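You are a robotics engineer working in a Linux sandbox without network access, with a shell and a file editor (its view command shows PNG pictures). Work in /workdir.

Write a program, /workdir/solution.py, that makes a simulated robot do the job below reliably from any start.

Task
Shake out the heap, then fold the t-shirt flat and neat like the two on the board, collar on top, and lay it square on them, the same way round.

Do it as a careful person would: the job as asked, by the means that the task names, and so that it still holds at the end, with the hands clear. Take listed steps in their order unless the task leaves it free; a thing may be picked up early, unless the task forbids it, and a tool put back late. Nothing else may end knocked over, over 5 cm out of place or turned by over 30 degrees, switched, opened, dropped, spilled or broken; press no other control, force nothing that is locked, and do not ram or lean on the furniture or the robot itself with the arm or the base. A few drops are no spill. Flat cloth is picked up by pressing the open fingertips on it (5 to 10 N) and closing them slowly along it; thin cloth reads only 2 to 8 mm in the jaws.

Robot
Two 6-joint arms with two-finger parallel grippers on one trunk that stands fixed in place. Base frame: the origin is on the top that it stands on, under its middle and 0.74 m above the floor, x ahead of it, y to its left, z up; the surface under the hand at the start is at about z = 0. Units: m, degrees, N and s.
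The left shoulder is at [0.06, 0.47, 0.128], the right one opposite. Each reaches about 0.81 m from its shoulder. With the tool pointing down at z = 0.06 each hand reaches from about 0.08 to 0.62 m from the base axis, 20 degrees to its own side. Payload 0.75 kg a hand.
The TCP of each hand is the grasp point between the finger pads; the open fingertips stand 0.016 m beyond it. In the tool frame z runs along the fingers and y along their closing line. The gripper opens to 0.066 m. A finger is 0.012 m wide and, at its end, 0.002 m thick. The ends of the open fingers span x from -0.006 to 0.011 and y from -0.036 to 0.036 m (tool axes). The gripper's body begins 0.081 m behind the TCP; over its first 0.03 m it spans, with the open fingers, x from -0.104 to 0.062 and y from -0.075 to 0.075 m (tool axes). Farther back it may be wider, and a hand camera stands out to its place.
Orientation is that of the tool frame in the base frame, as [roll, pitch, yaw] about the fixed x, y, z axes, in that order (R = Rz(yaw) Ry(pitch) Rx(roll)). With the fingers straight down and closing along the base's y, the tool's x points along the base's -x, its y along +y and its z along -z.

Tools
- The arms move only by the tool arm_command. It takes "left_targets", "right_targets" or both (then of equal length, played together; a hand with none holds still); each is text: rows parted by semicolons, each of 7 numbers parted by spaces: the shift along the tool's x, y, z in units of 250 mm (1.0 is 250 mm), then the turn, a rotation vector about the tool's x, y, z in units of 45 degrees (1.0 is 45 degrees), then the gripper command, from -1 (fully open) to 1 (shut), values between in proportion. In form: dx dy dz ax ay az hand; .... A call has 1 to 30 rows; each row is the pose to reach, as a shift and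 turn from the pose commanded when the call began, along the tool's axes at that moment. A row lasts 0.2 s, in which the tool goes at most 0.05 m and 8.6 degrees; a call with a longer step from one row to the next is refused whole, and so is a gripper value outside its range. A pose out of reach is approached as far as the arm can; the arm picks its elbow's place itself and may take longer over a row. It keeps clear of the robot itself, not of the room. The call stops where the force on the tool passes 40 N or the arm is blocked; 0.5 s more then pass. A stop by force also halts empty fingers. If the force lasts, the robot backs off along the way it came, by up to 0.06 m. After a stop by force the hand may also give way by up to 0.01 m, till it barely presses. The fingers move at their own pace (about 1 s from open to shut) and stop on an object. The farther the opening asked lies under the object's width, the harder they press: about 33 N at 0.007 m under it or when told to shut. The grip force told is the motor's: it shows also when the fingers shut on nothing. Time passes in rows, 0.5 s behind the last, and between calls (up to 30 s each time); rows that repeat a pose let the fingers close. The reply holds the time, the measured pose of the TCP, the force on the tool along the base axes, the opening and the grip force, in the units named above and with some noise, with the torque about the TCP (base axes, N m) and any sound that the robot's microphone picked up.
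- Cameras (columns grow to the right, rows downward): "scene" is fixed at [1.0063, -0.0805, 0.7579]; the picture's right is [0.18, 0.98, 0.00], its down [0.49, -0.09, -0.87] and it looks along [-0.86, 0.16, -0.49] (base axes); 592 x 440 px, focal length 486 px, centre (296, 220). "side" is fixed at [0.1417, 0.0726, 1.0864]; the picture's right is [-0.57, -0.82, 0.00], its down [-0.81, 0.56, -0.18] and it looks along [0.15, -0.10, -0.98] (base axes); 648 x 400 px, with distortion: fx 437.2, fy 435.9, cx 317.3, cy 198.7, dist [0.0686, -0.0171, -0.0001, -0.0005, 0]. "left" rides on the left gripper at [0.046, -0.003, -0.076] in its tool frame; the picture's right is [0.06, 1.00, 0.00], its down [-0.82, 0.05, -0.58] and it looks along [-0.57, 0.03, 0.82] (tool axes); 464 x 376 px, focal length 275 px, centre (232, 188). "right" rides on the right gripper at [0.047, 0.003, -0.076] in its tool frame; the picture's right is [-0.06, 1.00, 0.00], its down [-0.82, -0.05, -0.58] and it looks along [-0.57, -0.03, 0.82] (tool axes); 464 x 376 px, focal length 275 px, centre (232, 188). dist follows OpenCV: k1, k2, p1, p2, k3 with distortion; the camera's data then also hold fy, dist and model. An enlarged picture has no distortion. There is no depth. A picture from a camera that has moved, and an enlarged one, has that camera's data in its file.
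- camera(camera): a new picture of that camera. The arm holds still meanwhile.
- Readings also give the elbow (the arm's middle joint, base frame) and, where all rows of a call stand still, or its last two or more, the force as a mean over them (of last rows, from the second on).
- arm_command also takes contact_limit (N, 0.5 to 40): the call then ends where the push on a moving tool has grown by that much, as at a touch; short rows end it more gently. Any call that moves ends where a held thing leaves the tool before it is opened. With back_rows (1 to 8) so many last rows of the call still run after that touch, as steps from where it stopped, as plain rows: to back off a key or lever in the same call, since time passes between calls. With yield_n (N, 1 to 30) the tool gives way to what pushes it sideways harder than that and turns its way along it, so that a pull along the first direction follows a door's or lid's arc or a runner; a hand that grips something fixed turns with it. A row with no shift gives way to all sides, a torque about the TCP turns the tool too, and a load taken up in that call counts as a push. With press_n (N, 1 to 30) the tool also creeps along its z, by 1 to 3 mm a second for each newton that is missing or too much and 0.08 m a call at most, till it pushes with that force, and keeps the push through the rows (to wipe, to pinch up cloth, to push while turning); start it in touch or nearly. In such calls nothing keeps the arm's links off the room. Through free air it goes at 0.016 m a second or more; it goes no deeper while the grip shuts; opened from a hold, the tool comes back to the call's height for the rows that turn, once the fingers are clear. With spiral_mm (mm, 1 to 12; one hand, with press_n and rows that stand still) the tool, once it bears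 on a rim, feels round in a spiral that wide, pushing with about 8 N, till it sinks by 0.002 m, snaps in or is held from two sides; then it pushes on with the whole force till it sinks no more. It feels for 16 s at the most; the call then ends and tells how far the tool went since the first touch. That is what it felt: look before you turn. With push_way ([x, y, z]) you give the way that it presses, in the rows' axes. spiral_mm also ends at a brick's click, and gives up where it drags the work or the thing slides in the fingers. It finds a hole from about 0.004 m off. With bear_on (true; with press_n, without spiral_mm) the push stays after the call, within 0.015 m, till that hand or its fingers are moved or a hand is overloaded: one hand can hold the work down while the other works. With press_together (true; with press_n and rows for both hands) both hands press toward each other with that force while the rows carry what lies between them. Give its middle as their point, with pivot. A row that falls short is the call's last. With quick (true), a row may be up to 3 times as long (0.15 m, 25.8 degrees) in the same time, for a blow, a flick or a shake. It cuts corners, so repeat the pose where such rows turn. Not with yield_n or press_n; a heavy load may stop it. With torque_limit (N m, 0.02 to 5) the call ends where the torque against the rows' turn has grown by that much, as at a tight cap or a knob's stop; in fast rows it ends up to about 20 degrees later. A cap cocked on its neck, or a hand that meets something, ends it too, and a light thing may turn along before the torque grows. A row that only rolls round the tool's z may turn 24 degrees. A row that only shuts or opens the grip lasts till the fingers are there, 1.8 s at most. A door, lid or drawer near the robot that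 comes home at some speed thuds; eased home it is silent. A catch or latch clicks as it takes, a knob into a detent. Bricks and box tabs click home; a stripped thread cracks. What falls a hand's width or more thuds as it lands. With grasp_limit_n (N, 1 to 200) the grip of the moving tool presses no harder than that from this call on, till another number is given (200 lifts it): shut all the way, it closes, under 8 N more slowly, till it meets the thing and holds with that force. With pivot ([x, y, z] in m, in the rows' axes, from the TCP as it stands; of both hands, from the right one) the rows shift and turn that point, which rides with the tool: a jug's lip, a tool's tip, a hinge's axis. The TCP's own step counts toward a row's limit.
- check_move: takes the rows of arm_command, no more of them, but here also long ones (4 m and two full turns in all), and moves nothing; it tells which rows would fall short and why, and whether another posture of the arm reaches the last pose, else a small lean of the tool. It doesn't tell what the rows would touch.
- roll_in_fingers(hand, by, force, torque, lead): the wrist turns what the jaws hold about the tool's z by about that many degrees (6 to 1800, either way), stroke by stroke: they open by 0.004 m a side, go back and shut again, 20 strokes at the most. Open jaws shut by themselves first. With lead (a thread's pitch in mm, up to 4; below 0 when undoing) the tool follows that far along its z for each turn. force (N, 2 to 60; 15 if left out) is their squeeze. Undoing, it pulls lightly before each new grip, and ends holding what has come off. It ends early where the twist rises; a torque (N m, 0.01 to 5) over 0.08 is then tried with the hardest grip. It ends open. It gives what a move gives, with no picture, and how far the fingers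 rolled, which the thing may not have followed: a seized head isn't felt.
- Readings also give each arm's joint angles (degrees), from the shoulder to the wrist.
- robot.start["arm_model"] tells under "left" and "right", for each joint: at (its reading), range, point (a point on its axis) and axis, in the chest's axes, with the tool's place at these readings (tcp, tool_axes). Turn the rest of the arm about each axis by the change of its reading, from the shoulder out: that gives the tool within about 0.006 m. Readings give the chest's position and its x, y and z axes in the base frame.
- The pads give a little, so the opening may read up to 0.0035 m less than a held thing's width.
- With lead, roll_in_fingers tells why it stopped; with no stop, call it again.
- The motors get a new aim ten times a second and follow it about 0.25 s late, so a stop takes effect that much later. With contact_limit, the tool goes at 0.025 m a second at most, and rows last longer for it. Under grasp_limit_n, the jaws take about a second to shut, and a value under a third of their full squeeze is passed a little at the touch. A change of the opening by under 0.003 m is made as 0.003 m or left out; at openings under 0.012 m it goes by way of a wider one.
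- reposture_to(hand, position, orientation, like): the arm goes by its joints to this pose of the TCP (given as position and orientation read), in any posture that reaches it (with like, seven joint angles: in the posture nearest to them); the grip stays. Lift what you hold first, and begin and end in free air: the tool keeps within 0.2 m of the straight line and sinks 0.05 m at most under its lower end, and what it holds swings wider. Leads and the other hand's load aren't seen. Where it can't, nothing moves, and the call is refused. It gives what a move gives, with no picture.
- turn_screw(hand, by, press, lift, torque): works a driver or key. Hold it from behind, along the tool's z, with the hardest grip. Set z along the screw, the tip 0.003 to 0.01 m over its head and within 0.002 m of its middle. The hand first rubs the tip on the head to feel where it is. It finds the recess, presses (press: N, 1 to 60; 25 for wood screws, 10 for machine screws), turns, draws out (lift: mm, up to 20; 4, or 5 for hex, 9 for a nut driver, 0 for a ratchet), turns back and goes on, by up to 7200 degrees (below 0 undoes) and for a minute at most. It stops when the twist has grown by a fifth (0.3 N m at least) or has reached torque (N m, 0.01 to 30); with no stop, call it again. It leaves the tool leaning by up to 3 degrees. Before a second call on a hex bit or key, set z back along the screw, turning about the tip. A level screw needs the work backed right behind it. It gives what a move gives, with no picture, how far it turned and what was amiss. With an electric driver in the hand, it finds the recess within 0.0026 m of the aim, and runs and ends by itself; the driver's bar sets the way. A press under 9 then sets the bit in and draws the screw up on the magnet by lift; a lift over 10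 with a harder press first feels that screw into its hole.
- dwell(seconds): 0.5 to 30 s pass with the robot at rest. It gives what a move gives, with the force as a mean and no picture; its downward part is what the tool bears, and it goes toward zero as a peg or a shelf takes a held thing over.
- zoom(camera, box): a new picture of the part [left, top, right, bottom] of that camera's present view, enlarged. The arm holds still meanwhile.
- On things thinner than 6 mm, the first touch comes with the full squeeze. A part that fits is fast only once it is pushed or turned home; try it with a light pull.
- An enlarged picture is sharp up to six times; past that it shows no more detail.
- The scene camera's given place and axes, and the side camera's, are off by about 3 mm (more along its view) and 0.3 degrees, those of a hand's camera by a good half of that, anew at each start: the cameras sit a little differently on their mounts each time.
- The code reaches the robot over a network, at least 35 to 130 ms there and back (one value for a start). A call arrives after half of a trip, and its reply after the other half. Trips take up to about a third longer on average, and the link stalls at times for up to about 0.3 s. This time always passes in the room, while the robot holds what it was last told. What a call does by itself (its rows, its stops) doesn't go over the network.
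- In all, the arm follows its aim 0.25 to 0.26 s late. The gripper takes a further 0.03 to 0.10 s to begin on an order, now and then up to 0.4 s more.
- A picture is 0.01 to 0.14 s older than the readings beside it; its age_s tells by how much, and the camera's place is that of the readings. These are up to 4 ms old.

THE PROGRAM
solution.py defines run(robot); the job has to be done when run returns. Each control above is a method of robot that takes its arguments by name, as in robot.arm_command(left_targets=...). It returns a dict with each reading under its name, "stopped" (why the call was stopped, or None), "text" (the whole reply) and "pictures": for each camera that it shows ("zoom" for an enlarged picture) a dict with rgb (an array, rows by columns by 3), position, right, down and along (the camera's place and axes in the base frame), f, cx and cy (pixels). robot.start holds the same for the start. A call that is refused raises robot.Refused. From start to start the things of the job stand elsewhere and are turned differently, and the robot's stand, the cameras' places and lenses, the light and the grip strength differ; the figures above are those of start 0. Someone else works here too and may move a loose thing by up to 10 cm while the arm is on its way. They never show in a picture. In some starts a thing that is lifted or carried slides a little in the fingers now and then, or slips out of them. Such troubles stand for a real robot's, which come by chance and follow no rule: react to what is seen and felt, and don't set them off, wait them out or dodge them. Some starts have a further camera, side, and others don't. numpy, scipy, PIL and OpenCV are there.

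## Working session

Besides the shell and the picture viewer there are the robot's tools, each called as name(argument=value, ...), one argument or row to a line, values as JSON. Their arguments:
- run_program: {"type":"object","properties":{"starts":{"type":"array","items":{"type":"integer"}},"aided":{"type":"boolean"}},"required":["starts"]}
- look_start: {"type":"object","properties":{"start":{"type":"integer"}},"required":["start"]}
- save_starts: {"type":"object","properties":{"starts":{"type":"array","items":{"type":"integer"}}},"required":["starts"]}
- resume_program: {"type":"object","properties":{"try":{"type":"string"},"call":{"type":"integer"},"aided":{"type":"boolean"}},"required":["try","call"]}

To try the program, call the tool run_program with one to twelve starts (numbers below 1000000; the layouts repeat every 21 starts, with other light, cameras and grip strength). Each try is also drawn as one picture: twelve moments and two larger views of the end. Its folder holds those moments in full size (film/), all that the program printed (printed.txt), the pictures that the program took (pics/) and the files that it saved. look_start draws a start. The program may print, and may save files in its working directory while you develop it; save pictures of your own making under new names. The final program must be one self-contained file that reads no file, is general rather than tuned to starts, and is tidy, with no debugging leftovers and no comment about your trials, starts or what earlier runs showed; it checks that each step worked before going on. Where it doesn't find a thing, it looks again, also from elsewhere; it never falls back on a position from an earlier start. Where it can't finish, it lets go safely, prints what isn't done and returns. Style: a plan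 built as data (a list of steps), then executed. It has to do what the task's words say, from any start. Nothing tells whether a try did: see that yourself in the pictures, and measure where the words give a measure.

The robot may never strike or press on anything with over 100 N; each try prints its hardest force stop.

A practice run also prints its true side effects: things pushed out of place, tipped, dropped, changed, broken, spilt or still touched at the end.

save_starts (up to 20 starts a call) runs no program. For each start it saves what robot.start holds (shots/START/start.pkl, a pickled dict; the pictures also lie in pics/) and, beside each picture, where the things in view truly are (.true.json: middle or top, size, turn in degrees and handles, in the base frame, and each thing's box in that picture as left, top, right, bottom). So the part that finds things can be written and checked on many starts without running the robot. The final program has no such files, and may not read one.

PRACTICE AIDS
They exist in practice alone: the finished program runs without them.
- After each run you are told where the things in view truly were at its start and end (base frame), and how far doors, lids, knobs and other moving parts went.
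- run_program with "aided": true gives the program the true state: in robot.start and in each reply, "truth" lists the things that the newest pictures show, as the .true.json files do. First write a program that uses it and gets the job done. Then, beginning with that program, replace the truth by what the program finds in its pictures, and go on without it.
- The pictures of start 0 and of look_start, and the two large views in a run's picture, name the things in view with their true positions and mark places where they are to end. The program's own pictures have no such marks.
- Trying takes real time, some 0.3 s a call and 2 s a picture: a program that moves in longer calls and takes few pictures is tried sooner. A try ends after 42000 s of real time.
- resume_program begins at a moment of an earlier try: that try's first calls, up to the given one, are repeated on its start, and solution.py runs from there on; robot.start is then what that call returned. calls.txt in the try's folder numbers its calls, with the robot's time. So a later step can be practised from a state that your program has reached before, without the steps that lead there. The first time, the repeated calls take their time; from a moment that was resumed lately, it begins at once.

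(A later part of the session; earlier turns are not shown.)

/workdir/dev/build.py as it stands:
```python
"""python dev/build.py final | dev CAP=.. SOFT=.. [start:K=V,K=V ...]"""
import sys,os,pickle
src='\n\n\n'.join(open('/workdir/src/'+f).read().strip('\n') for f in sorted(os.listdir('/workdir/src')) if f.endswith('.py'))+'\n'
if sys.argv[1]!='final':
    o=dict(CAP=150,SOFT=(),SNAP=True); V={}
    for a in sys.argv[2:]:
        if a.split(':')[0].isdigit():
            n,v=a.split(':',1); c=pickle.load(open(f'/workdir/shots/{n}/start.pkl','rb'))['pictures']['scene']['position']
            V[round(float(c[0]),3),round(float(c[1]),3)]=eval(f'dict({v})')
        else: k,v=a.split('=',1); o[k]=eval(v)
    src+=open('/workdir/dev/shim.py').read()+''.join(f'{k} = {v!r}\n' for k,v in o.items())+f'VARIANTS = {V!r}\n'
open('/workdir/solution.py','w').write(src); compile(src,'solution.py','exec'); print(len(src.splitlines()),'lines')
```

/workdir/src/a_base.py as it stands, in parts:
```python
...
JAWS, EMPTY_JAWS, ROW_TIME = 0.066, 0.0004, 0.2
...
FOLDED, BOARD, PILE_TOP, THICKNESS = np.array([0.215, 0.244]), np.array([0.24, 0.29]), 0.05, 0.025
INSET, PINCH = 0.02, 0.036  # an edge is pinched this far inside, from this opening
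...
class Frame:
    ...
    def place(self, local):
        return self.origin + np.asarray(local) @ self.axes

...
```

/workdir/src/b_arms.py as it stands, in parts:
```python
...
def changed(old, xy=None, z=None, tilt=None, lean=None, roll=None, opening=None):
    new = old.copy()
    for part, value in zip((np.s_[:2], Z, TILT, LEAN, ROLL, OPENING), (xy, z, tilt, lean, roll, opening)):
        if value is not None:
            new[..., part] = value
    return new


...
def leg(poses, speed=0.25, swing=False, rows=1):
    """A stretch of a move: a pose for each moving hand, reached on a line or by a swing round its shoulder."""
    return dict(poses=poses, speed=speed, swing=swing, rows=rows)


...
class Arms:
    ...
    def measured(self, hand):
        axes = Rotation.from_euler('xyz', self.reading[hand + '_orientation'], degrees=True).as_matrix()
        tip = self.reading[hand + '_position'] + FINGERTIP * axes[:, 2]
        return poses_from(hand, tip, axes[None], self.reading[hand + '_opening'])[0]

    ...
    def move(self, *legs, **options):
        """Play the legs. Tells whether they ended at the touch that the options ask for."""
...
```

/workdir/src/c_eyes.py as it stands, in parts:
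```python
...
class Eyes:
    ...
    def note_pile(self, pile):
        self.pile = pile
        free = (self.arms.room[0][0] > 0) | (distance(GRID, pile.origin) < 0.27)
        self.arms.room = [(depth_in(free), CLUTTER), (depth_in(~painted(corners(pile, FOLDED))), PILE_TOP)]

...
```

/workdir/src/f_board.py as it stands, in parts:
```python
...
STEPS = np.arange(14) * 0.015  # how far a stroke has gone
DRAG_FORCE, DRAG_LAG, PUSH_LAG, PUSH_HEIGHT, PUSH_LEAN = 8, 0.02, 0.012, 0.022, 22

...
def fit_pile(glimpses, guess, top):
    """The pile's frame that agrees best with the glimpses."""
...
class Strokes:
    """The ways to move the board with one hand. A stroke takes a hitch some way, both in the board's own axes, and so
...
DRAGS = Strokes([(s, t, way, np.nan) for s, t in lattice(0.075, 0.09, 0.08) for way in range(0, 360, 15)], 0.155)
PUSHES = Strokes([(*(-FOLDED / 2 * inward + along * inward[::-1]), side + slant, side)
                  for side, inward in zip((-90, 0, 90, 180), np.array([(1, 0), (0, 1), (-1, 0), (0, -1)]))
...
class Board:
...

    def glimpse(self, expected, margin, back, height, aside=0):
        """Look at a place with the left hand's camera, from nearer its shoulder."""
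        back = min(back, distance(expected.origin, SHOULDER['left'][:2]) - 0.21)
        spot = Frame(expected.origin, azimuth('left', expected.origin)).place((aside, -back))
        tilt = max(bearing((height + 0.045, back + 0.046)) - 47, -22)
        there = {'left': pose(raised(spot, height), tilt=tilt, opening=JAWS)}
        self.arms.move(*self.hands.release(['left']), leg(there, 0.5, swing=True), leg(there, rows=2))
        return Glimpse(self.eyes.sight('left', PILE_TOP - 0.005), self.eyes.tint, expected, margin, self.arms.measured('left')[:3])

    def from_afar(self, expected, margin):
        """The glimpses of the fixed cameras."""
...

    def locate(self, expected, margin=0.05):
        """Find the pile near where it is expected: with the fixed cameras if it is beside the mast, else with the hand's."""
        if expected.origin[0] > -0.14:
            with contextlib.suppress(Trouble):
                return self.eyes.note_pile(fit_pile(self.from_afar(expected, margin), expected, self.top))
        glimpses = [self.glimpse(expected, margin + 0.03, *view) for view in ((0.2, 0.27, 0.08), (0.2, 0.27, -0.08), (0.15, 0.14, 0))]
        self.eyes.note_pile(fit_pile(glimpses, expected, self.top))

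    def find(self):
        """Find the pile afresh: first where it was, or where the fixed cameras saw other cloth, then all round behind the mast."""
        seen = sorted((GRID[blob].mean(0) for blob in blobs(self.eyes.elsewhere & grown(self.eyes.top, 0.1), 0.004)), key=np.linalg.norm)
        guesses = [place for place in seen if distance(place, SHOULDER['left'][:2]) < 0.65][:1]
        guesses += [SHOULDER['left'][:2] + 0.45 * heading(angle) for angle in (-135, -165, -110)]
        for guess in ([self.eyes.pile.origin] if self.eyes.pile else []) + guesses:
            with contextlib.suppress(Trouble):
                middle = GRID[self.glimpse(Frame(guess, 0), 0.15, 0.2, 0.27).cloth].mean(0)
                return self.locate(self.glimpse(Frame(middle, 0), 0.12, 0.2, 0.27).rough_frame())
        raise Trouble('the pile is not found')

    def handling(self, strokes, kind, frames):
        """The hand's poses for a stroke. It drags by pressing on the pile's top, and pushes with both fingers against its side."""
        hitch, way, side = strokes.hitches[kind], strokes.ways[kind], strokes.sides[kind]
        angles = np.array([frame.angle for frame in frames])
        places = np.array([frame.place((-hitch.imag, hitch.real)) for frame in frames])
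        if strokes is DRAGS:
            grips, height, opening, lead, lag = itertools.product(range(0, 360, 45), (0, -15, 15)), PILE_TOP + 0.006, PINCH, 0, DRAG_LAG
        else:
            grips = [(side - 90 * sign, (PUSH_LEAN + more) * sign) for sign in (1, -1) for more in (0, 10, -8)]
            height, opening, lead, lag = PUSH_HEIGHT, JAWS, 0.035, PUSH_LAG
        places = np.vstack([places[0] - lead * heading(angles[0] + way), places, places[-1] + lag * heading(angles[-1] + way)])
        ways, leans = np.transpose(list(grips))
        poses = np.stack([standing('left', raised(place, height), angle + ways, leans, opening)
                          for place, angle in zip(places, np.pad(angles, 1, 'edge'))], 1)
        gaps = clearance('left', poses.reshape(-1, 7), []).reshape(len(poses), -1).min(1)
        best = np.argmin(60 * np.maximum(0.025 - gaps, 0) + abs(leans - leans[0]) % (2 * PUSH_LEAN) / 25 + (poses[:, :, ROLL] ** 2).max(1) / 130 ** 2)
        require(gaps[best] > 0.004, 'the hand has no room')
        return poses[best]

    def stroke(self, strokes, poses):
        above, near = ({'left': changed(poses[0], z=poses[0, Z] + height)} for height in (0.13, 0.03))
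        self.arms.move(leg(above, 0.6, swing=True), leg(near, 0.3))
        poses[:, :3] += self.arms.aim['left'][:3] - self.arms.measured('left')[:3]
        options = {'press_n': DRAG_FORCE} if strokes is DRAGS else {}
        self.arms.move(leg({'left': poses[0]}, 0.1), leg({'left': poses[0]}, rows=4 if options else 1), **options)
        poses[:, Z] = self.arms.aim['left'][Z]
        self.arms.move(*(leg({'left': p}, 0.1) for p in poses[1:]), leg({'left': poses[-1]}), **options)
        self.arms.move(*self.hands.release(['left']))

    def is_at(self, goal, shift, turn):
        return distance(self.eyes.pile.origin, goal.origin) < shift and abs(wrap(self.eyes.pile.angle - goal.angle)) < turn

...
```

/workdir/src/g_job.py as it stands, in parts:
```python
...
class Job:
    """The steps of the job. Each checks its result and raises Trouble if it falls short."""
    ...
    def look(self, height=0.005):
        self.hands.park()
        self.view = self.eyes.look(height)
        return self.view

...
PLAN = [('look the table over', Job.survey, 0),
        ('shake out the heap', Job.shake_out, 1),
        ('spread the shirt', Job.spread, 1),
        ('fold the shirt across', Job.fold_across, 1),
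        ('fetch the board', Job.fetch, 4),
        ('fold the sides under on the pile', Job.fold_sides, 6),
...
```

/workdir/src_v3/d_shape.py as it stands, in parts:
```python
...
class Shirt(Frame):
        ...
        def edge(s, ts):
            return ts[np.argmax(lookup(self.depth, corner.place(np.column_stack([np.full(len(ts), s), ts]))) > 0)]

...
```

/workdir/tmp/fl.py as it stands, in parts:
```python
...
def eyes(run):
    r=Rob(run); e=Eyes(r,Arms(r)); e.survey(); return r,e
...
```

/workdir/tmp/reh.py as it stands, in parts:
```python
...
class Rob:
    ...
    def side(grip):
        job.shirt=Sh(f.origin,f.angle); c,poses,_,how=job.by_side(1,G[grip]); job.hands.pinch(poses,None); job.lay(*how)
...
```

```bash
cd /workdir; cat src/g_job.py
```

```text
HEAP_TOP, HEAP_AREA = 0.09, 0.05
TURN_HEIGHT, END_S, END_Z = 0.21, 0.095, 0.025  # the hands turn back at that height over the pile, and end there
STRETCH, LEAN_BACK, HANG, END_LEAN = 0.006, 18, 0.26, 0
FAR_END, CUFF_COST, SIDE_DROP = 0.14, 2, 0.01


def cheapest_of(plan, choices, complaint='there is no way to take hold of the shirt'):
    """Of the choices that can be planned, the plan that costs least. A plan begins with its cost."""
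    plans = []
    for choice in choices:
        with contextlib.suppress(Trouble):
            plans.append(plan(*choice))
    require(plans, complaint)
    return min(plans, key=lambda plan: plan[0])


class Job:
    """The steps of the job. Each checks its result and raises Trouble if it falls short."""

    def __init__(self, robot):
        self.arms = Arms(robot)
        self.eyes = Eyes(robot, self.arms)
        self.hands = Hands(self.arms, self.eyes)
        self.board = Board(self.arms, self.eyes, self.hands)
        self.tried = []

    def look(self, height=0.005):
        self.hands.park()
        self.view = self.eyes.look(height)
        return self.view

    def survey(self):
        self.hands.park()
        self.eyes.survey()
        self.sites = Sites(self.eyes)
        self.berth, self.pocket = self.sites.berth(), self.sites.pocket()

    def pick_up(self):
        """Take a heap by its top. Take a shirt that lies lower, or a heap that was missed, by a corner."""
        def plan(hand, tip, surface):
            poses, cost = self.hands.pinches({hand: (tip.grip, tip.inward)}, surface=surface)
            tries = sum(distance(place, tip.grip) < 0.04 for place in self.tried)
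            return cost / 10 - tip.boldness + tries + distance(tip.grip, SHOULDER[hand][:2]), poses, tip

        if len(self.tried) % 3 == 0 and area(self.look(HEAP_TOP / 2).cloth) < HEAP_AREA:
            top = GRID.reshape(-1, 2)[depth_in(self.view.cloth).argmax()]
            choices = itertools.product(HANDS, [Tip(top, (0, 0))], [HEAP_TOP])
        else:
            choices = itertools.product(HANDS, tips(self.look()), [0])
        _, poses, tip = cheapest_of(plan, choices)
        self.tried.append(tip.grip)
        self.hands.pinch(poses, self.view)

    def trail(self, length):
        """Shake the shirt in one hand and trail it along the table. It hangs about that long."""
        self.hands.park([other(self.holder)])
        self.tail = lane = self.sites.lane(self.holder, length)
        self.hands.hoist({self.holder: raised(lane.place((0, length - 0.1)), length + 0.13)})
        self.hands.carry([stop({self.holder: raised(lane.place((0, length)), length + 0.03)}, 0.4),
                          stop({self.holder: raised(lane.origin, 0.07)}, 0.3)])
        self.view = self.eyes.look()

    def shake_out(self):
        """Pick the shirt up, unless it still hangs from a hand, and shake it; then shake it by the corner that hung lowest."""
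        if not any(self.arms.aim[hand][Z] > 0.12 for hand in self.hands.holding()):
            self.pick_up()
        self.holder = self.hands.holding()[0]
        self.trail(0.33 if len(self.tried) == 1 else 0.46)
        self.regrip(self.holder)
        self.trail(0.48)

    def regrip(self, keeper):
        """Take the corner that trails farthest, at best while the keeper holds on."""
        def plan(kept, tip):
            free, held, far = other(kept), self.arms.aim[kept][:2], self.tail.local(tip.place)[1]
            require(far > 0.08 and distance(tip.grip, held) > 0.15 and lookup(self.eyes.room, tip.grip) > 0, 'no corner trails')
            turn = wrap(125 - bearing(tip.grip - held) + 180 * (free == 'right'))
            poses, cost = self.hands.pinches({free: (tip.grip, tip.inward)}, turn=turn, kept=[kept])
            return cost / 20 - tip.boldness - 2 * far + 0.3 * (kept != keeper), free, poses

        _, self.holder, poses = cheapest_of(plan, itertools.product(self.hands.holding(), tips(self.view)))
        self.hands.pinch(poses, self.view)

    def lay(self, landing, width, drop, rises=(0, 0), tail=1):
        """Hang the shirt from both hands, that far apart and each higher by its rise, shake it, and draw it onto the table.
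        It hangs that far down, must not touch too soon, and trails from the landing along t or, with a tail of -1, against it."""
        def aloft(height):
            shifts = itertools.product(np.arange(-0.1, 0.11, 0.02), np.arange(0, 0.3, 0.01), (0, -12, -24))
            for aside, short, turn in sorted(shifts, key=lambda shift: np.abs(shift) @ (1.5, 1, 0.002)):
                frame = Frame(landing.place((aside, tail * (0.42 - short))), landing.angle + turn)
                there = abreast(frame, width, 0, np.add(height, rises))
                reached = all(distance(p, SHOULDER[hand]) < 0.76 and distance(p[:2], SHOULDER[hand][:2]) > 0.23 for hand, p in there.items())
                ahead = frame.local((0, 0))[1] < -0.035
                if reached and ahead and lookup(self.eyes.sweep, frame.place(lattice(0.15, 0.01, 0.05))).min() > -0.025:
                    return there, 0.42 - short
            raise Trouble('there is no room to hang the shirt')

        self.hands.hoist(aloft(max(drop + 0.04, 0.47))[0])
        start, travel = aloft(drop + 0.02)
        above = abreast(landing, width, 0, np.add(max(drop - 1.05 * travel, 0.06), rises))
        ends = abreast(landing, width, np.multiply(rises, -0.5 * tail), 0.03 + np.add(rises, 0.025) * (tail < 0))
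        self.hands.carry([stop(start, 0.3, line_turn(self.arms.aim, start)), stop(above, 0.25, line_turn(start, above)), stop(ends, 0.2)])
        self.tail, self.unseen = landing, landing.local(GRID)[..., 1] * tail < 0.02

    def spread(self):
        """Change grips, corner by corner, till the shirt lies open."""
        for kept in ('left', 'left', 'right', 'left', 'right'):
            self.regrip(kept)
            width = min(round(distance(self.arms.aim['left'][:3], self.arms.aim['right'][:3]), 2), 0.52)
            self.lay(self.sites.landing(width), width, 0.37 if width > 0.42 else 0.49)
            self.view = self.eyes.look()
            self.shirt = Shirt(self.view, None, self.unseen)
            if self.shirt.is_open():
                return
        raise Trouble('the shirt does not open')

    def hold(self, places, way, ends, leeway=90, kept=()):
        """The cost and the pinches of taking the shirt at each hand's place, closing that way, to bring them to their ends."""
        require(all(lookup(self.eyes.room, place) > 0.005 for place in places.values()), 'those places are not on the free table')
        turn = line_turn({hand: self.arms.aim[hand] for hand in kept} | places, ends)
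        require(abs(turn) < 125, 'the arms would cross')
        poses, cost = self.hands.pinches({hand: (place, way) for hand, place in places.items()}, ends, turn, leeway, kept=kept)
        return cost, poses

    def by_side(self, side, upper, kept=()):
        """Plan to take one side by the hem and an upper grip, and to lay the shirt out so that the other ends flat by the mast."""
        grips = zip(HANDS, (HEM_GRIP, upper), (0.08, 0.025 if upper is CUFF_GRIP else 0.05))
        places = {hand: self.shirt.grip(side, pattern, within) for hand, pattern, within in grips if hand not in kept}
        s, t = np.transpose([HEM_GRIP, upper])
        landing = Frame(self.berth.place((-FAR_END, t.mean())), self.berth.angle + 90)
        cost, poses = self.hold(places, self.shirt.axes[0], abreast(landing, np.ptp(t), 0, 0), kept=kept)
        cost += 15 * (self.shirt.face_up == (side > 0)) + CUFF_COST * (upper is CUFF_GRIP)
        return cost, poses, self.berth, (landing, np.ptp(t), s[0] + SIDE + SIDE_DROP, s - s[0], -1)

    def by_hem(self, side):
        """Plan to lay the shirt out from its hem, with the corner on that side in the left hand."""
        width = 2 * HEM_GRIP[0]
        landing = self.sites.landing(width)
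        places = {hand: self.shirt.grip(corner, HEM_GRIP, 0.08) for hand, corner in zip(HANDS, (side, -side))}
        cost, poses = self.hold(places, self.shirt.axes[1], abreast(landing, width, 0, 0))
        return cost + 30 + 3 * (self.shirt.face_up == (side < 0)), poses, Frame(landing.place((0, 0.17)), landing.angle), (landing, width, 0.43)

    def by_held_cuff(self):
        """Plan to lay the shirt out from the side whose cuff the right hand still holds."""
        left, right = (self.shirt.local(self.arms.aim[hand][:2]) for hand in HANDS)
        side = np.sign(right[0])
        require(len(self.hands.holding()) == 2 and distance(right, CUFF_GRIP * (side, 1)) < 0.14, 'no cuff is held')
        return self.by_side(side, CUFF_GRIP, HANDS if distance(left, HEM_GRIP * (side, 1)) < 0.15 else ['right'])

    def by_middle(self):
        """The line of the cross fold and the pinches at its ends, if the shirt lies flat and face up."""
        def plan(*insets):
            places = {hand: shirt.place((s, t)) for hand, s in zip(HANDS, (far + insets[0], near - insets[1]))}
            cost, poses = self.hold(places, shirt.axes[1], abreast(self.pocket, 2 * SIDE, 0, 0), 0)
            return cost + 40 * sum(insets), Frame(shirt.place((0, t)), shirt.angle), poses

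        shirt = self.shirt
        require(shirt.face_up, 'the shirt lies face down')
        hem, top = borders(self.view, shirt, 1, (-0.07, 0.07))
        t = (hem + top).mean() / 2 + COLLAR - LENGTH
        far, near = np.median(borders(self.view, shirt, 0, t - np.arange(0.02, 0.08, 0.01)), 1).clip(-SIDE, SIDE)
        require(min(top - hem) > 0.41 and near - far > 0.305 and shirt.lacking < 0.06, 'the shirt does not lie flat')
        return cheapest_of(plan, itertools.product((0.022, 0.036, 0.05), repeat=2))[1:]

    def lay_afresh(self, plan):
        _, poses, expected, how = plan
        if poses:
            self.hands.pinch(poses, self.view)
        self.lay(*how)
        self.shirt = expected

    def ready(self):
        """Lay the shirt out afresh till it lies face up and can be taken by its middle."""
        choices = [(Job.by_side, *choice) for choice in itertools.product((-1, 1), (SHOULDER_GRIP, CUFF_GRIP))]
        choices += [(Job.by_hem, -1), (Job.by_hem, 1)]
        plan = None
        with contextlib.suppress(Trouble):
            plan = self.by_held_cuff()
        for _ in range(6):
            if plan:
                self.lay_afresh(plan)
            self.shirt = Shirt(self.look(), self.shirt, self.unseen)
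            require(self.shirt.is_open(), 'the shirt does not lie open')
            with contextlib.suppress(Trouble):
                return self.by_middle()
            plan = cheapest_of(lambda way, *choice: way(self, *choice), choices)
        raise Trouble('the shirt does not come to lie face up')

    def fold_across(self):
        """Hang the shirt from its middle and draw it down with the hem half underneath."""
        def across(frame, t, z):
            return abreast(Frame(frame.place((grips.mean(), 0)), frame.angle), np.ptp(grips) + STRETCH, t, z)

        fold, poses = self.ready()
        self.hands.pinch(poses, self.view)
        grips, back = fold.local([poses[hand][:2] for hand in HANDS])[:, 0], LEAN_BACK * self.pocket.axes[1]
        self.hands.carry([stop(across(fold, 0, HANG), 0.2), stop(across(self.pocket, RUN_UP, HANG), 0.2, wrap(self.pocket.angle - fold.angle))])
        self.hands.carry([stop(across(self.pocket, RUN_UP, 0.235), 0.15), stop(across(self.pocket, 0.05, 0.05), 0.15, point=back),
                          stop(across(self.pocket, 0, 0.025), 0.1, point=back)], exact=True)
        self.piece = self.pocket
        self.measure_piece()

    def measure_piece(self):
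        """Find the doubled shirt: the frame at the middle of its fold, and its length."""
        view, piece = self.look(0.008), self.piece
        shirt = Shirt(view, Frame(piece.place((0, LENGTH - COLLAR)), piece.angle), piece.local(GRID)[..., 1] < 0.02)
        lines = np.arange(-0.06, 0.121, 0.01)
        slope, fold = np.polyfit(lines, borders(view, shirt, 1, lines)[0], 1)
        self.length = borders(view, shirt, 1, (-0.06, 0.06))[1].mean() - fold
        self.piece = Frame(shirt.place((0, fold)), shirt.angle + np.degrees(slope) / 2)
        require(shirt.face_up and shirt.lacking < 0.12 and shirt.stray < 0.04, 'the shirt is not doubled flat')
        require(abs(self.length - FOLDED[1]) < 0.02 and abs(slope) < 0.12, 'the shirt is not doubled square')

    def fetch(self):
        """Bring the board to where both hands reach it."""
        self.board.find()
        self.board.home = self.board.home or self.eyes.pile
        edge = outline(self.view.cloth)[::10]
        self.board.bring(BAY, DRAGS, 0.018, 8, edge[distance(edge, BAY.origin) < 0.22])

    def fold_sides(self):
        """Hang the doubled shirt from one side fold and lay it to and fro on the pile, which folds both sides under."""
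        def over(s, z):
            return lengthwise(pile, s, FOLD_GRIPS - self.length / 2 + (-STRETCH / 4, STRETCH / 4), PILE_TOP + z)

        def plan(*signs):
            targets = {hand: (place, sign * piece.axes[0]) for (hand, place), sign in zip(grips.items(), signs)}
            poses, cost = self.hands.pinches(targets, leeway=45, flips=[0])
            return cost + self.hands.route(lift + forth + back, poses)[1], poses

        self.measure_piece()
        piece, pile = self.piece, self.eyes.pile
        grips, lean = lengthwise(piece, SIDE_FOLD, FOLD_GRIPS, 0), -END_LEAN * pile.axes[0]
        lift = [stop(lengthwise(piece, 0.07, FOLD_GRIPS, 0.2), 0.25), stop(lengthwise(piece, 0.05, FOLD_GRIPS, 0.46), 0.25),
                stop(over(0.08, 0.42), 0.2, wrap(pile.angle - piece.angle))]
        forth = [stop(over(0.08, 0.375), 0.15), stop(over(-SIDE_FOLD, TURN_HEIGHT), 0.15)]
        back = [stop(over(-0.02, 0.14), 0.15, point=lean), stop(over(END_S, END_Z), 0.15, point=lean)]
        self.hands.pinch(cheapest_of(plan, itertools.product((1, -1), repeat=2))[1], self.view)
        self.hands.carry(lift)
        self.board.top = PILE_TOP + THICKNESS
        self.hands.carry(forth, exact=True)
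        self.hands.carry(back, exact=True)
        self.inspect()

    def inspect(self):
        """See that the shirt lies on the pile with nothing sticking out."""
        glimpses = self.board.from_afar(self.eyes.pile, 0.1)
        self.jutting = outside(glimpses, self.eyes.pile, self.board.top).max(1)

    def put_back(self):
        self.board.bring(self.board.home, PUSHES, 0.025, 15)


# The steps: what each does, how, and the step to go back to if it goes wrong.
PLAN = [('look the table over', Job.survey, 0),
        ('shake out the heap', Job.shake_out, 1),
        ('spread the shirt', Job.spread, 1),
        ('fold the shirt across', Job.fold_across, 1),
        ('fetch the board', Job.fetch, 4),
        ('fold the sides under on the pile', Job.fold_sides, 6),
        ('put the board back', Job.put_back, 6)]
SETBACKS = 14


def run(robot):
    job, index, setbacks = Job(robot), 0, 0
    while index < len(PLAN) and setbacks <= SETBACKS:
        name, step, fallback = PLAN[index]
        try:
            step(job)
            index += 1
        except Trouble as trouble:
            print(f'Could not {name}: {trouble}.')
            setbacks += 1
            if not isinstance(trouble, Miss) or step is Job.spread:
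                index = fallback
    with contextlib.suppress(Trouble):
        job.hands.park()
    print('Not done: ' + ', '.join(name for name, *_ in PLAN[index:]) + '.' if index < len(PLAN) else 'Done.')
```

```bash
cd /workdir; cat tmp/gl2.py; cd tmp; timeout 500 python gl2.py 2>&1 | tail -30
```

```text
from gl import *
E=[]
for n in (0,2,4,5,8,13,15,16,18,20,1,3):
    true,e,V,d=load('011',n); gs=[Glimpse(Sight(p,.045,[]),e.tint,true,.1,tip) for p,tip in V]; o=[]
    for sel in ([1],[1,4],[1,2,3,4]):
        try: f=fit_pile([gs[i] for i in sel],true,.05); o.append(f'{(true.local(f.origin)*1000).round()} {f.angle-true.angle:.0f}')
        except Trouble: o.append('x')
    fx=[]
    for c in('side','scene'):
        fs=sorted(glob.glob(d+f'pics/*_{c}.json'))[2]
        try: fx.append(Glimpse(Sight(pic(fs),.045,[(c,r) for a,b,r in MAST for c in np.linspace(a,b,14)]),e.tint,true,.05))
        except Trouble: pass
    try: f=fit_pile(fx,true,.05); o.append(f'fixed {(true.local(f.origin)*1000).round()} {f.angle-true.angle:.0f}')
    except Trouble: o.append('fixed x')
    print(n,' | '.join(o))
0 [ 6. -5.] 6 | [ 3. -1.] 4 | [-6. -1.] -0 | fixed [-7.  2.] -3
2 [-9. -5.] -2 | [18. -3.] 5 | [4. 8.] -2 | fixed x
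4 [-29. -10.] -2 | [28. -8.] 17 | [-13. -14.] -4 | fixed x
5 [-3. -7.] -1 | [ 7. -1.] 2 | [-2.  4.] -4 | fixed [3. 1.] -3
8 [ -9. -12.] -0 | [ 6. -8.] 2 | [ 1. -7.] 1 | fixed [-1.  8.] -2
13 [-28. -11.] -7 | [ 12. -10.] 4 | [  5. -10.] 2 | fixed [1. 1.] -0
15 [-26. -19.] -2 | [ 12. -18.] 10 | [ -3. -21.] -1 | fixed [-7.  0.] 0
16 [-7. -7.] -0 | [-11.  -2.] -3 | [-11.  -1.] -4 | fixed [4. 1.] -1
18 [-2.  1.] 0 | [25.  0.] 7 | [5. 8.] -1 | fixed [2. 1.] -1
20 [-15. -28.] 1 | [ 19. -15.] 10 | [  4. -21.] -2 | fixed [-6. 18.] -2
1 [-6. 14.] 0 | [52. 19.] 17 | [-3. 21.] -6 | fixed [-14.  -6.] -3
3 [-33.  -6.] -3 | [35. 16.] 18 | [-19.   1.] -9 | fixed [-6. -1.] -3
```

```bash
cd /workdir; python - <<'E'
import re
p='src/f_board.py'; s=open(p).read()
s=s.replace("DRAG_FORCE, DRAG_LAG, PUSH_LAG, PUSH_HEIGHT, PUSH_LEAN = 8, 0.02, 0.012, 0.022, 22",
"DRAG_FORCE, PUSH_FORCE, PUSH_LAG, PUSH_LEAN, PUSH_OPENING, PUSH_SPEED = 7, 2, 0.006, 15, JAWS, 0.08")
s=s.replace("PUSHES = Strokes([(*(-FOLDED / 2 * inward","PUSHES = Strokes([(*(-BOARD / 2 * inward")
old=s[s.index("    def locate(self, expected"):s.index("    def find(self)")]
new='''    def locate(self, expected, margin=0.05):
        """Find the pile near where it is expected: with the fixed cameras and, if they do not make it out, the hand's as well."""
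        glimpses = self.from_afar(expected, margin)
        with contextlib.suppress(Trouble):
            return self.eyes.note_pile(fit_pile(glimpses, expected, self.top))
        glimpses += [self.glimpse(expected, margin + 0.03, *view) for view in ((0.2, 0.27), (0.1, 0.27), (0.2, 0.13))]
        self.eyes.note_pile(fit_pile(glimpses, expected, self.top))

'''
s=s.replace(old,new)
s=s.replace("def glimpse(self, expected, margin, back, height, aside=0):","def glimpse(self, expected, margin, back, height):").replace(".place((aside, -back))",".place((0, -back))")
s=s.replace('''and pushes with both fingers against its side."""''','''and pushes with both fingers against the board's edge."""''')
s=s.replace("PILE_TOP + 0.006, PINCH, 0, DRAG_LAG","PILE_TOP + 0.006, PINCH, 0, 0.003")
s=s.replace("for more in (0, 10, -8)]","for more in (0, 10, 20)]")
s=s.replace("height, opening, lead, lag = PUSH_HEIGHT, JAWS, 0.035, PUSH_LAG","height, opening, lead, lag = 0.004, PUSH_OPENING, 0.035, PUSH_LAG")
s=s.replace("abs(leans - leans[0]) % (2 * PUSH_LEAN) / 25","abs(leans) / 25")
old=s[s.index("    def stroke(self"):s.index("    def is_at")]
new='''    def stroke(self, strokes, poses):
        above, near = ({'left': changed(poses[0], z=poses[0, Z] + height)} for height in (0.13, 0.03))
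        self.arms.move(leg(above, 0.6, swing=True), leg(near, 0.3))
        poses[:, :3] += self.arms.aim['left'][:3] - self.arms.measured('left')[:3]
        force = DRAG_FORCE if strokes is DRAGS else PUSH_FORCE
        self.arms.move(leg({'left': poses[0]}, 0.1), leg({'left': poses[0]}, rows=4), press_n=force)
        poses[:, Z] = self.arms.aim['left'][Z]
        self.arms.move(*(leg({'left': p}, PUSH_SPEED) for p in poses[1:]), leg({'left': poses[-1]}), press_n=force)

'''
s=s.replace(old,new)
open(p,'w').write(s)
E
cat > dev/e7.py <<'E'


def fetch(self):
    self.look(); Job.fetch(self)
Job.fetch2 = fetch; fetch.__name__ = 'fetch2'
PLAN[:] = [PLAN[0], ('fetch', fetch, 1), ('back', Job.put_back, 2)]
SETBACKS = 2
E
cat tmp/reh.py | head -60; cd tmp; MODE="board" timeout 550 python reh.py 0 4 8 10 13 15 16 20 2>&1 | tail -20
```

```text
"""rehearse all motions of fold stage without cloth"""
import sys,pickle,time,traceback,os; os.environ['OPENBLAS_NUM_THREADS']='1'; sys.path[:0]=['/workdir/sim']
from h import build
import numpy as np
PILES=[(-.30,.14,29),(-.215,.145,53),(-.22,.17,58),(-.24,.16,37),(-.34,.15,41),(-.27,.21,50),(-.27,.16,28),(-.33,.2,38),(-.27,.086,50),(-.3,.17,56),(-.3,.2,20),(-.3,.16,24),(-.28,.235,25),(-.29,.07,57),(-.24,.157,53),(-.2,.1,50),(-.27,.22,73),(-.34,.19,55),(-.255,.23,48),(-.33,.17,48),(-.31,.22,18)]
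MODE=os.environ.get('MODE','cloth board'); NOISE=float(os.environ.get('NOISE',1))
class Rob:
    def __init__(s,n): s.start=pickle.load(open(f"/workdir/shots/{n}/start.pkl",'rb'))
    def camera(s,camera): return s.start
def one(n):
    G=build(); out=[]; globals().update({k:G[k] for k in('Frame','HANDS','Trouble')})
    job=G['Job'](Rob(n)); A=job.arms; job.hands.park=lambda *a:0; job.survey(); del job.hands.park; S=job.sites; worst=[9,'']; room0=A.room; rows_n=[0]
    def send(rows,options):
        allr={h:rows.get(h,np.tile(A.aim[h],(len(next(iter(rows.values()))),1))) for h in HANDS}; rows_n[0]+=len(allr['left'])+1.5
        for nm,g in [(h,G['clearance'](h,rows[h],A.room)) for h in rows]+[('gap',G['gap_between'](allr))]:
            if g.min()<worst[0]: p=allr.get(nm,allr['left'])[g.argmin()]; worst[:]=g.min(),f"{nm[0]}:{[f.name for f in traceback.extract_stack()[-4:-2]]}{p[:3].round(2)}{p[3:6].round().astype(int)}".replace("'",'')
        for h,p in rows.items(): A.aim[h]=p[-1].copy()
    A.send=send; A.measured=lambda h:A.aim[h]; A.holds=lambda h:A.aim[h][6]==0; job.eyes.has_moved=lambda *a:False; job.eyes.look=lambda *a:type('V',(),{'cloth':0})
    job.view=None; ch=job.hands.cheapest; why=['']
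    def ch2(o):
        try: return ch(o)
        except Trouble:
            why[0]=' '.join(f"{h[0]}{p[0,:3].round(2)} {G['clearance'](h,p,A.room).max()*1000:.0f}/{G['clearance'](h,p,[]).max()*1000:.0f} r{abs(p[:,5]).min():.0f}" for h,(p,c) in o.items()); raise
    job.hands.cheapest=ch2
    rg=np.random.RandomState(n); x,y,a=PILES[n%21]; B=job.board; strokes=[0]
    def locate(e,m=0): job.eyes.note_pile(Frame(e.origin+rg.normal(0,.005,2)*NOISE,e.angle+rg.normal(0,2)*NOISE)); strokes[0]+=1; job.hands.park()
    B.locate=locate; B.find=lambda:job.eyes.note_pile(Frame((x,y),a)); job.inspect=lambda:0
    class Sh(Frame):
        face_up=True; lacking=0
        def grip(s,side,g,i): return s.place(g*(side,1))
    G['borders']=lambda v,f,axis,l:np.array([[-.168]*len(l),[.168]*len(l)] if axis==0 else [[-.22]*len(l),[.215]*len(l)])
    def stage(name,fn):
        worst[:]=9,''; rows_n[0]=0; strokes[0]=0
        try: fn(); job.hands.park(); out.append(f'{name} {worst[0]*1000:.0f}'+(worst[1] if worst[0]<0 else '')+(f' x{strokes[0]}' if strokes[0] else ''))
        except Trouble as e:
            w='/'.join([f.name for f in traceback.extract_tb(e.__traceback__)][2:5]); out.append(f'FAIL {name} {str(e)[-9:]} {w} {why[0]}'); A.aim.update({h:G['PARK'][h].copy() for h in HANDS})
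    f=job.berth
    def side(grip):
        job.shirt=Sh(f.origin,f.angle); c,poses,_,how=job.by_side(1,G[grip]); job.hands.pinch(poses,None); job.lay(*how)
    job.hands.park()
    if 'cloth' in MODE:
        stage('S',lambda:side('SHOULDER_GRIP')); stage('C',lambda:side('CUFF_GRIP'))
    job.shirt=Sh(f.origin,f.angle); job.ready=job.by_middle; job.length=.24; job.measure_piece=lambda:0; job.piece=job.pocket
    job.view=type('V',(),{'cloth':G['painted'](job.pocket.place([(-.168,0),(.168,0),(.168,.08),(.212,.055),(.265,.155),(.05,.24),(-.265,.155)]))})
    if 'cloth' in MODE: stage('X',job.fold_across)
    if 'board' in MODE: stage('fetch',job.fetch)
    else: B.home=Frame((x,y),a); job.eyes.note_pile(Frame(G['BAY'].origin+rg.uniform(-.014,.014,2)*NOISE,G['BAY'].angle+rg.uniform(-8,8)*NOISE))
    if 'cloth' in MODE: stage('Z',job.fold_sides)
    if 'board' in MODE: stage('back',job.put_back); out.append(f'{(job.eyes.pile.origin-B.home.origin).round(3)} {job.eyes.pile.angle-B.home.angle:.0f}')
    return f'{n} '+' | '.join(out)
if __name__=='__main__':
    from multiprocessing import Pool
    with Pool(2) as p: print('\n'.join(p.map(one,[int(a) for a in sys.argv[1:]] or range(21),1)))
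0 fetch 4 x3 | back -48l:[bring, stroke][0.09 0.18 0.  ][-1 15 94] x2 | [ 0.006 -0.004] 5
4 fetch 4 x3 | back -48l:[bring, stroke][0.09 0.17 0.  ][-1 15 94] x3 | [ 0.    -0.001] 0
8 fetch 4 x4 | back -48l:[bring, stroke][0.1  0.19 0.  ][ 0 15 91] x3 | [-0.007  0.002] 2
10 fetch 4 x2 | back -48l:[bring, stroke][0.09 0.18 0.  ][ -4  15 -76] x2 | [0.005 0.004] 1
13 fetch 4 x3 | back -48l:[bring, stroke][0.09 0.2  0.  ][ 0 15 90] x3 | [ 0.004 -0.004] 6
15 fetch 4 x2 | back -48l:[bring, stroke][0.09 0.22 0.  ][-1 15 92] x2 | [-0.003 -0.005] -1
16 fetch 4 x3 | back -48l:[bring, stroke][0.08 0.18 0.  ][-1 15 95] x5 | [0.    0.008] 0
20 fetch 4 x2 | back -48l:[bring, stroke][0.08 0.16 0.  ][ -2  15 -83] x2 | [ 0.003 -0.007] 0
```

```bash
cd /workdir; python dev/build.py dev CAP=25 SNAP=False 0:PUSH_LEAN=15 2:PUSH_LEAN=15,PUSH_OPENING=.036 4:PUSH_LEAN=25 5:PUSH_LEAN=5 8:PUSH_FORCE=4 13:PUSH_FORCE=1 15:PUSH_LEAN=25,PUSH_OPENING=.036 16:PUSH_LEAN=15 18:PUSH_LEAN=5,PUSH_OPENING=.036 20:PUSH_LEAN=15 1:PUSH_LEAN=25,PUSH_FORCE=4 3:PUSH_LEAN=15,PUSH_SPEED=.12 && cat dev/e7.py >> solution.py
```

```text
1408 lines
```

run_program(
  starts=[0,2,4,5,8,13,15,16,18,20,1,3],
  aided=true,
)

```text
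start 0: the program ran to its end; ended at 82 s after 62 calls; force stops 0; side effects: none; picture: runs/012_start0/film.png
truly, at the start (base frame, m): junior t-shirt middle [-0.008, -0.164, 0.035], its own corners (two of the hem, then the upper outer ends) [[-0.068, -0.217, 0.002], [-0.027, -0.151, 0.001], [0.073, -0.221, 0.001], [-0.102, -0.155, 0.003]], the middle of its top edge [0.094, -0.136, 0.002], 17% lying open; shirt tub middle [0.428, -0.277, 0.045], turned 36.0 degrees
truly, at the end (base frame, m): junior t-shirt middle [-0.008, -0.164, 0.035], its own corners (two of the hem, then the upper outer ends) [[-0.068, -0.217, 0.002], [-0.027, -0.151, 0.001], [0.073, -0.221, 0.001], [-0.102, -0.155, 0.003]], the middle of its top edge [0.094, -0.136, 0.002], 17% lying open; shirt tub middle [0.428, -0.277, 0.045], turned 36.0 degrees
variant {'PUSH_LEAN': 15}
Done.
t=81 calls=62 wall=4 min

start 2: the program ran to its end; ended at 148 s after 124 calls; force stops 0; side effects: shirt board was pushed out of place; picture: runs/012_start2/film.png
truly, at the start (base frame, m): junior t-shirt middle [0.027, -0.199, 0.035], its own corners (two of the hem, then the upper outer ends) [[-0.033, -0.253, 0.002], [0.008, -0.186, 0.001], [0.109, -0.256, 0.001], [-0.067, -0.19, 0.003]], the middle of its top edge [0.13, -0.172, 0.002], 17% lying open; shirt tub middle [0.463, -0.283, 0.045], turned 43.0 degrees
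truly, at the end (base frame, m): junior t-shirt middle [0.027, -0.199, 0.035], its own corners (two of the hem, then the upper outer ends) [[-0.033, -0.253, 0.002], [0.008, -0.186, 0.001], [0.109, -0.256, 0.001], [-0.067, -0.19, 0.003]], the middle of its top edge [0.13, -0.172, 0.002], 17% lying open; folded junior t-shirt middle [-0.289, 0.252, 0.04], turned -81.0 degrees; folded junior t-shirt middle [-0.288, 0.253, 0.019], turned -83.0 degrees; shirt board middle [-0.312, 0.262, 0.005], turned -81.0 degrees; shirt tub middle [0.463, -0.283, 0.045], turned 43.0 degrees
variant {'PUSH_LEAN': 15, 'PUSH_OPENING': 0.036}
t=145 n=119 Could not back: a move fell short.
t=146 n=120 Could not back: a move fell short.
t=147 n=121 Could not back: a move fell short.
Not done: back.
t=148 calls=124 wall=8 min

start 4: the program ran to its end; ended at 103 s after 75 calls; force stops 3, the hardest at 51 N; side effects: shirt board was pushed out of place; picture: runs/012_start4/film.png
truly, at the start (base frame, m): junior t-shirt middle [-0.041, -0.155, 0.035], its own corners (two of the hem, then the upper outer ends) [[0.019, -0.101, 0.002], [-0.022, -0.167, 0.001], [-0.123, -0.097, 0.001], [0.053, -0.164, 0.003]], the middle of its top edge [-0.144, -0.182, 0.002], 17% lying open; shirt tub middle [0.355, -0.306, 0.045], turned 42.0 degrees
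truly, at the end (base frame, m): junior t-shirt middle [-0.041, -0.155, 0.035], its own corners (two of the hem, then the upper outer ends) [[0.019, -0.101, 0.002], [-0.022, -0.167, 0.001], [-0.123, -0.097, 0.001], [0.053, -0.164, 0.003]], the middle of its top edge [-0.144, -0.182, 0.002], 17% lying open; shirt tub middle [0.355, -0.306, 0.045], turned 42.0 degrees
variant {'PUSH_LEAN': 25}
t=93 n=67 Could not back: a move was stopped: stopped in row 4 (left hand): the force on the tool passed its limit at 48 N (the readings are from after the stop); the commanded pose is now the measured one.
t=96 n=69 Could not back: a move was stopped: stopped in row 4 (left hand): the force on the tool passed its limit at 49 N (the readings are from after the stop); the commanded pose is now the measured one.
t=100 n=71 Could not back: a move was stopped: stopped in row 5 (left hand): the force on the tool passed its limit at 51 N (the readings are from after the stop); the commanded pose is now the measured one.
Not done: back.
t=103 calls=75 wall=5 min

start 5: the program ran to its end; ended at 120 s after 82 calls; force stops 0; side effects: shirt pile was pushed out of place; picture: runs/012_start5/film.png
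truly, at the start (base frame, m): junior t-shirt middle [-0.041, -0.155, 0.035], its own corners (two of the hem, then the upper outer ends) [[0.019, -0.101, 0.002], [-0.022, -0.167, 0.001], [-0.123, -0.097, 0.001], [0.053, -0.164, 0.003]], the middle of its top edge [-0.144, -0.182, 0.002], 17% lying open; shirt tub middle [0.37, -0.245, 0.045], turned 48.0 degrees
truly, at the end (base frame, m): junior t-shirt middle [-0.041, -0.155, 0.035], its own corners (two of the hem, then the upper outer ends) [[0.019, -0.101, 0.002], [-0.022, -0.167, 0.001], [-0.123, -0.097, 0.001], [0.053, -0.164, 0.003]], the middle of its top edge [-0.144, -0.182, 0.002], 17% lying open; folded junior t-shirt middle [-0.279, 0.138, 0.04], turned -75.0 degrees; folded junior t-shirt middle [-0.278, 0.143, 0.019], turned -77.0 degrees; shirt board middle [-0.313, 0.185, 0.005], turned -60.0 degrees; shirt tub middle [0.37, -0.245, 0.045], turned 48.0 degrees
variant {'PUSH_LEAN': 5}
t=117 n=77 Could not back: a move fell short.
t=118 n=78 Could not back: a move fell short.
t=119 n=79 Could not back: a move fell short.
Not done: back.
t=120 calls=82 wall=7 min

start 8: the program ran to its end; ended at 88 s after 61 calls; force stops 1, the hardest at 44 N; side effects: none; picture: runs/012_start8/film.png
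truly, at the start (base frame, m): junior t-shirt middle [0.027, -0.199, 0.035], its own corners (two of the hem, then the upper outer ends) [[-0.033, -0.253, 0.002], [0.008, -0.186, 0.001], [0.109, -0.256, 0.001], [-0.067, -0.19, 0.003]], the middle of its top edge [0.13, -0.172, 0.002], 17% lying open; shirt tub middle [0.458, -0.271, 0.045], turned 57.0 degrees
truly, at the end (base frame, m): junior t-shirt middle [0.027, -0.199, 0.035], its own corners (two of the hem, then the upper outer ends) [[-0.033, -0.253, 0.002], [0.008, -0.186, 0.001], [0.109, -0.256, 0.001], [-0.067, -0.19, 0.003]], the middle of its top edge [0.13, -0.172, 0.002], 17% lying open; shirt tub middle [0.458, -0.271, 0.045], turned 57.0 degrees
variant {'PUSH_FORCE': 4}
t=78 n=53 Could not back: a move was stopped: stopped in row 4 (left hand): the force on the tool passed its limit at 44 N (the readings are from after the stop); the commanded pose is now the measured one.
Done.
t=87 calls=61 wall=5 min

start 13: the program ran to its end; ended at 73 s after 53 calls; force stops 0; side effects: none; picture: runs/012_start13/film.png
truly, at the start (base frame, m): junior t-shirt middle [0.027, -0.199, 0.035], its own corners (two of the hem, then the upper outer ends) [[-0.033, -0.253, 0.002], [0.008, -0.186, 0.001], [0.109, -0.256, 0.001], [-0.067, -0.19, 0.003]], the middle of its top edge [0.13, -0.172, 0.002], 17% lying open; shirt tub middle [0.421, -0.289, 0.045], turned 22.0 degrees
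truly, at the end (base frame, m): junior t-shirt middle [0.027, -0.199, 0.035], its own corners (two of the hem, then the upper outer ends) [[-0.033, -0.253, 0.002], [0.008, -0.186, 0.001], [0.109, -0.256, 0.001], [-0.067, -0.19, 0.003]], the middle of its top edge [0.13, -0.172, 0.002], 17% lying open; shirt tub middle [0.421, -0.289, 0.045], turned 22.0 degrees
variant {'PUSH_FORCE': 1}
Done.
t=73 calls=53 wall=4 min

start 15: the program ran to its end; ended at 88 s after 67 calls; force stops 0; side effects: none; picture: runs/012_start15/film.png
truly, at the start (base frame, m): junior t-shirt middle [0.027, -0.199, 0.035], its own corners (two of the hem, then the upper outer ends) [[-0.033, -0.253, 0.002], [0.008, -0.186, 0.001], [0.109, -0.256, 0.001], [-0.067, -0.19, 0.003]], the middle of its top edge [0.13, -0.172, 0.002], 17% lying open; shirt tub middle [0.475, -0.32, 0.045], turned 38.0 degrees
truly, at the end (base frame, m): junior t-shirt middle [0.027, -0.199, 0.035], its own corners (two of the hem, then the upper outer ends) [[-0.033, -0.253, 0.002], [0.008, -0.186, 0.001], [0.109, -0.256, 0.001], [-0.067, -0.19, 0.003]], the middle of its top edge [0.13, -0.172, 0.002], 17% lying open; shirt tub middle [0.475, -0.32, 0.045], turned 38.0 degrees
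variant {'PUSH_LEAN': 25, 'PUSH_OPENING': 0.036}
Done.
t=88 calls=67 wall=5 min

start 16: the program ran to its end; ended at 168 s after 109 calls; force stops 0; side effects: none; picture: runs/012_start16/film.png
truly, at the start (base frame, m): junior t-shirt middle [-0.041, -0.155, 0.035], its own corners (two of the hem, then the upper outer ends) [[0.019, -0.101, 0.002], [-0.022, -0.167, 0.001], [-0.123, -0.097, 0.001], [0.053, -0.164, 0.003]], the middle of its top edge [-0.144, -0.182, 0.002], 17% lying open; shirt tub middle [0.395, -0.258, 0.045], turned 40.0 degrees
truly, at the end (base frame, m): junior t-shirt middle [-0.041, -0.155, 0.035], its own corners (two of the hem, then the upper outer ends) [[0.019, -0.101, 0.002], [-0.022, -0.167, 0.001], [-0.123, -0.097, 0.001], [0.053, -0.164, 0.003]], the middle of its top edge [-0.144, -0.182, 0.002], 17% lying open; shirt tub middle [0.395, -0.258, 0.045], turned 40.0 degrees
variant {'PUSH_LEAN': 15}
Done.
t=167 calls=109 wall=9 min

start 18: the program ran to its end; ended at 81 s after 54 calls; force stops 2, the hardest at 62 N; side effects: none; picture: runs/012_start18/film.png
truly, at the start (base frame, m): junior t-shirt middle [-0.041, -0.155, 0.035], its own corners (two of the hem, then the upper outer ends) [[0.019, -0.101, 0.002], [-0.022, -0.167, 0.001], [-0.123, -0.097, 0.001], [0.053, -0.164, 0.003]], the middle of its top edge [-0.144, -0.182, 0.002], 17% lying open; shirt tub middle [0.341, -0.228, 0.045], turned 42.0 degrees
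truly, at the end (base frame, m): junior t-shirt middle [-0.041, -0.155, 0.035], its own corners (two of the hem, then the upper outer ends) [[0.019, -0.101, 0.002], [-0.022, -0.167, 0.001], [-0.123, -0.097, 0.001], [0.053, -0.164, 0.003]], the middle of its top edge [-0.144, -0.182, 0.002], 17% lying open; shirt tub middle [0.341, -0.228, 0.045], turned 42.0 degrees
variant {'PUSH_LEAN': 5, 'PUSH_OPENING': 0.036}
t=58 n=39 Could not back: a move fell short.
t=74 n=48 Could not back: a move was stopped: stopped in row 3 (left hand): the force on the tool passed its limit at 62 N (the readings are from after the stop); the commanded pose is now the measured one.
t=78 n=51 Could not back: a move was stopped: stopped in row 3 (left hand): the force on the tool passed its limit at 56 N (the readings are from after the stop); the commanded pose is now the measured one.
Not done: back.
t=81 calls=54 wall=4 min

start 20: the program ran to its end; ended at 112 s after 76 calls; force stops 2, the hardest at 55 N; side effects: none; picture: runs/012_start20/film.png
truly, at the start (base frame, m): junior t-shirt middle [-0.041, -0.155, 0.035], its own corners (two of the hem, then the upper outer ends) [[0.019, -0.101, 0.002], [-0.022, -0.167, 0.001], [-0.123, -0.097, 0.001], [0.053, -0.164, 0.003]], the middle of its top edge [-0.144, -0.182, 0.002], 17% lying open; shirt tub middle [0.368, -0.259, 0.045], turned 44.0 degrees
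truly, at the end (base frame, m): junior t-shirt middle [-0.041, -0.155, 0.035], its own corners (two of the hem, then the upper outer ends) [[0.019, -0.101, 0.002], [-0.022, -0.167, 0.001], [-0.123, -0.097, 0.001], [0.053, -0.164, 0.003]], the middle of its top edge [-0.144, -0.182, 0.002], 17% lying open; shirt tub middle [0.368, -0.259, 0.045], turned 44.0 degrees
variant {'PUSH_LEAN': 15}
t=87 n=59 Could not back: a move fell short.
t=103 n=69 Could not back: a move was stopped: stopped in row 3 (left hand): the force on the tool passed its limit at 48 N (the readings are from after the stop); the commanded pose is now the measured one.
t=108 n=72 Could not back: a move was stopped: stopped in row 3 (left hand): the force on the tool passed its limit at 55 N (the readings are from after the stop); the commanded pose is now the measured one.
Not done: back.
t=111 calls=76 wall=5 min

start 1: the program ran to its end; ended at 73 s after 55 calls; force stops 3, the hardest at 59 N; side effects: shirt board was pushed out of place; picture: runs/012_start1/film.png
truly, at the start (base frame, m): junior t-shirt middle [0.027, -0.199, 0.035], its own corners (two of the hem, then the upper outer ends) [[-0.033, -0.253, 0.002], [0.008, -0.186, 0.001], [0.109, -0.256, 0.001], [-0.067, -0.19, 0.003]], the middle of its top edge [0.13, -0.172, 0.002], 17% lying open; shirt tub middle [0.446, -0.274, 0.045], turned 38.0 degrees
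truly, at the end (base frame, m): junior t-shirt middle [0.027, -0.199, 0.035], its own corners (two of the hem, then the upper outer ends) [[-0.033, -0.253, 0.002], [0.008, -0.186, 0.001], [0.109, -0.256, 0.001], [-0.067, -0.19, 0.003]], the middle of its top edge [0.13, -0.172, 0.002], 17% lying open; shirt tub middle [0.446, -0.274, 0.045], turned 38.0 degrees
variant {'PUSH_LEAN': 25, 'PUSH_FORCE': 4}
t=64 n=47 Could not back: a move was stopped: stopped in row 4 (left hand): the force on the tool passed its limit at 48 N (the readings are from after the stop); the commanded pose is now the measured one.
t=67 n=49 Could not back: a move was stopped: stopped in row 4 (left hand): the force on the tool passed its limit at 48 N (the readings are from after the stop); the commanded pose is now the measured one.
t=70 n=51 Could not back: a move was stopped: stopped in row 4 (left hand): the force on the tool passed its limit at 59 N (the readings are from after the stop); the commanded pose is now the measured one.
Not done: back.
t=73 calls=55 wall=4 min

start 3: the program ran to its end; ended at 54 s after 42 calls; force stops 0; side effects: none; picture: runs/012_start3/film.png
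truly, at the start (base frame, m): junior t-shirt middle [0.027, -0.199, 0.035], its own corners (two of the hem, then the upper outer ends) [[-0.033, -0.253, 0.002], [0.008, -0.186, 0.001], [0.109, -0.256, 0.001], [-0.067, -0.19, 0.003]], the middle of its top edge [0.13, -0.172, 0.002], 17% lying open; shirt tub middle [0.436, -0.32, 0.045], turned 59.0 degrees
truly, at the end (base frame, m): junior t-shirt middle [0.027, -0.199, 0.035], its own corners (two of the hem, then the upper outer ends) [[-0.033, -0.253, 0.002], [0.008, -0.186, 0.001], [0.109, -0.256, 0.001], [-0.067, -0.19, 0.003]], the middle of its top edge [0.13, -0.172, 0.002], 17% lying open; shirt tub middle [0.436, -0.32, 0.045], turned 59.0 degrees
variant {'PUSH_LEAN': 15, 'PUSH_SPEED': 0.12}
Done.
t=54 calls=42 wall=3 min
```

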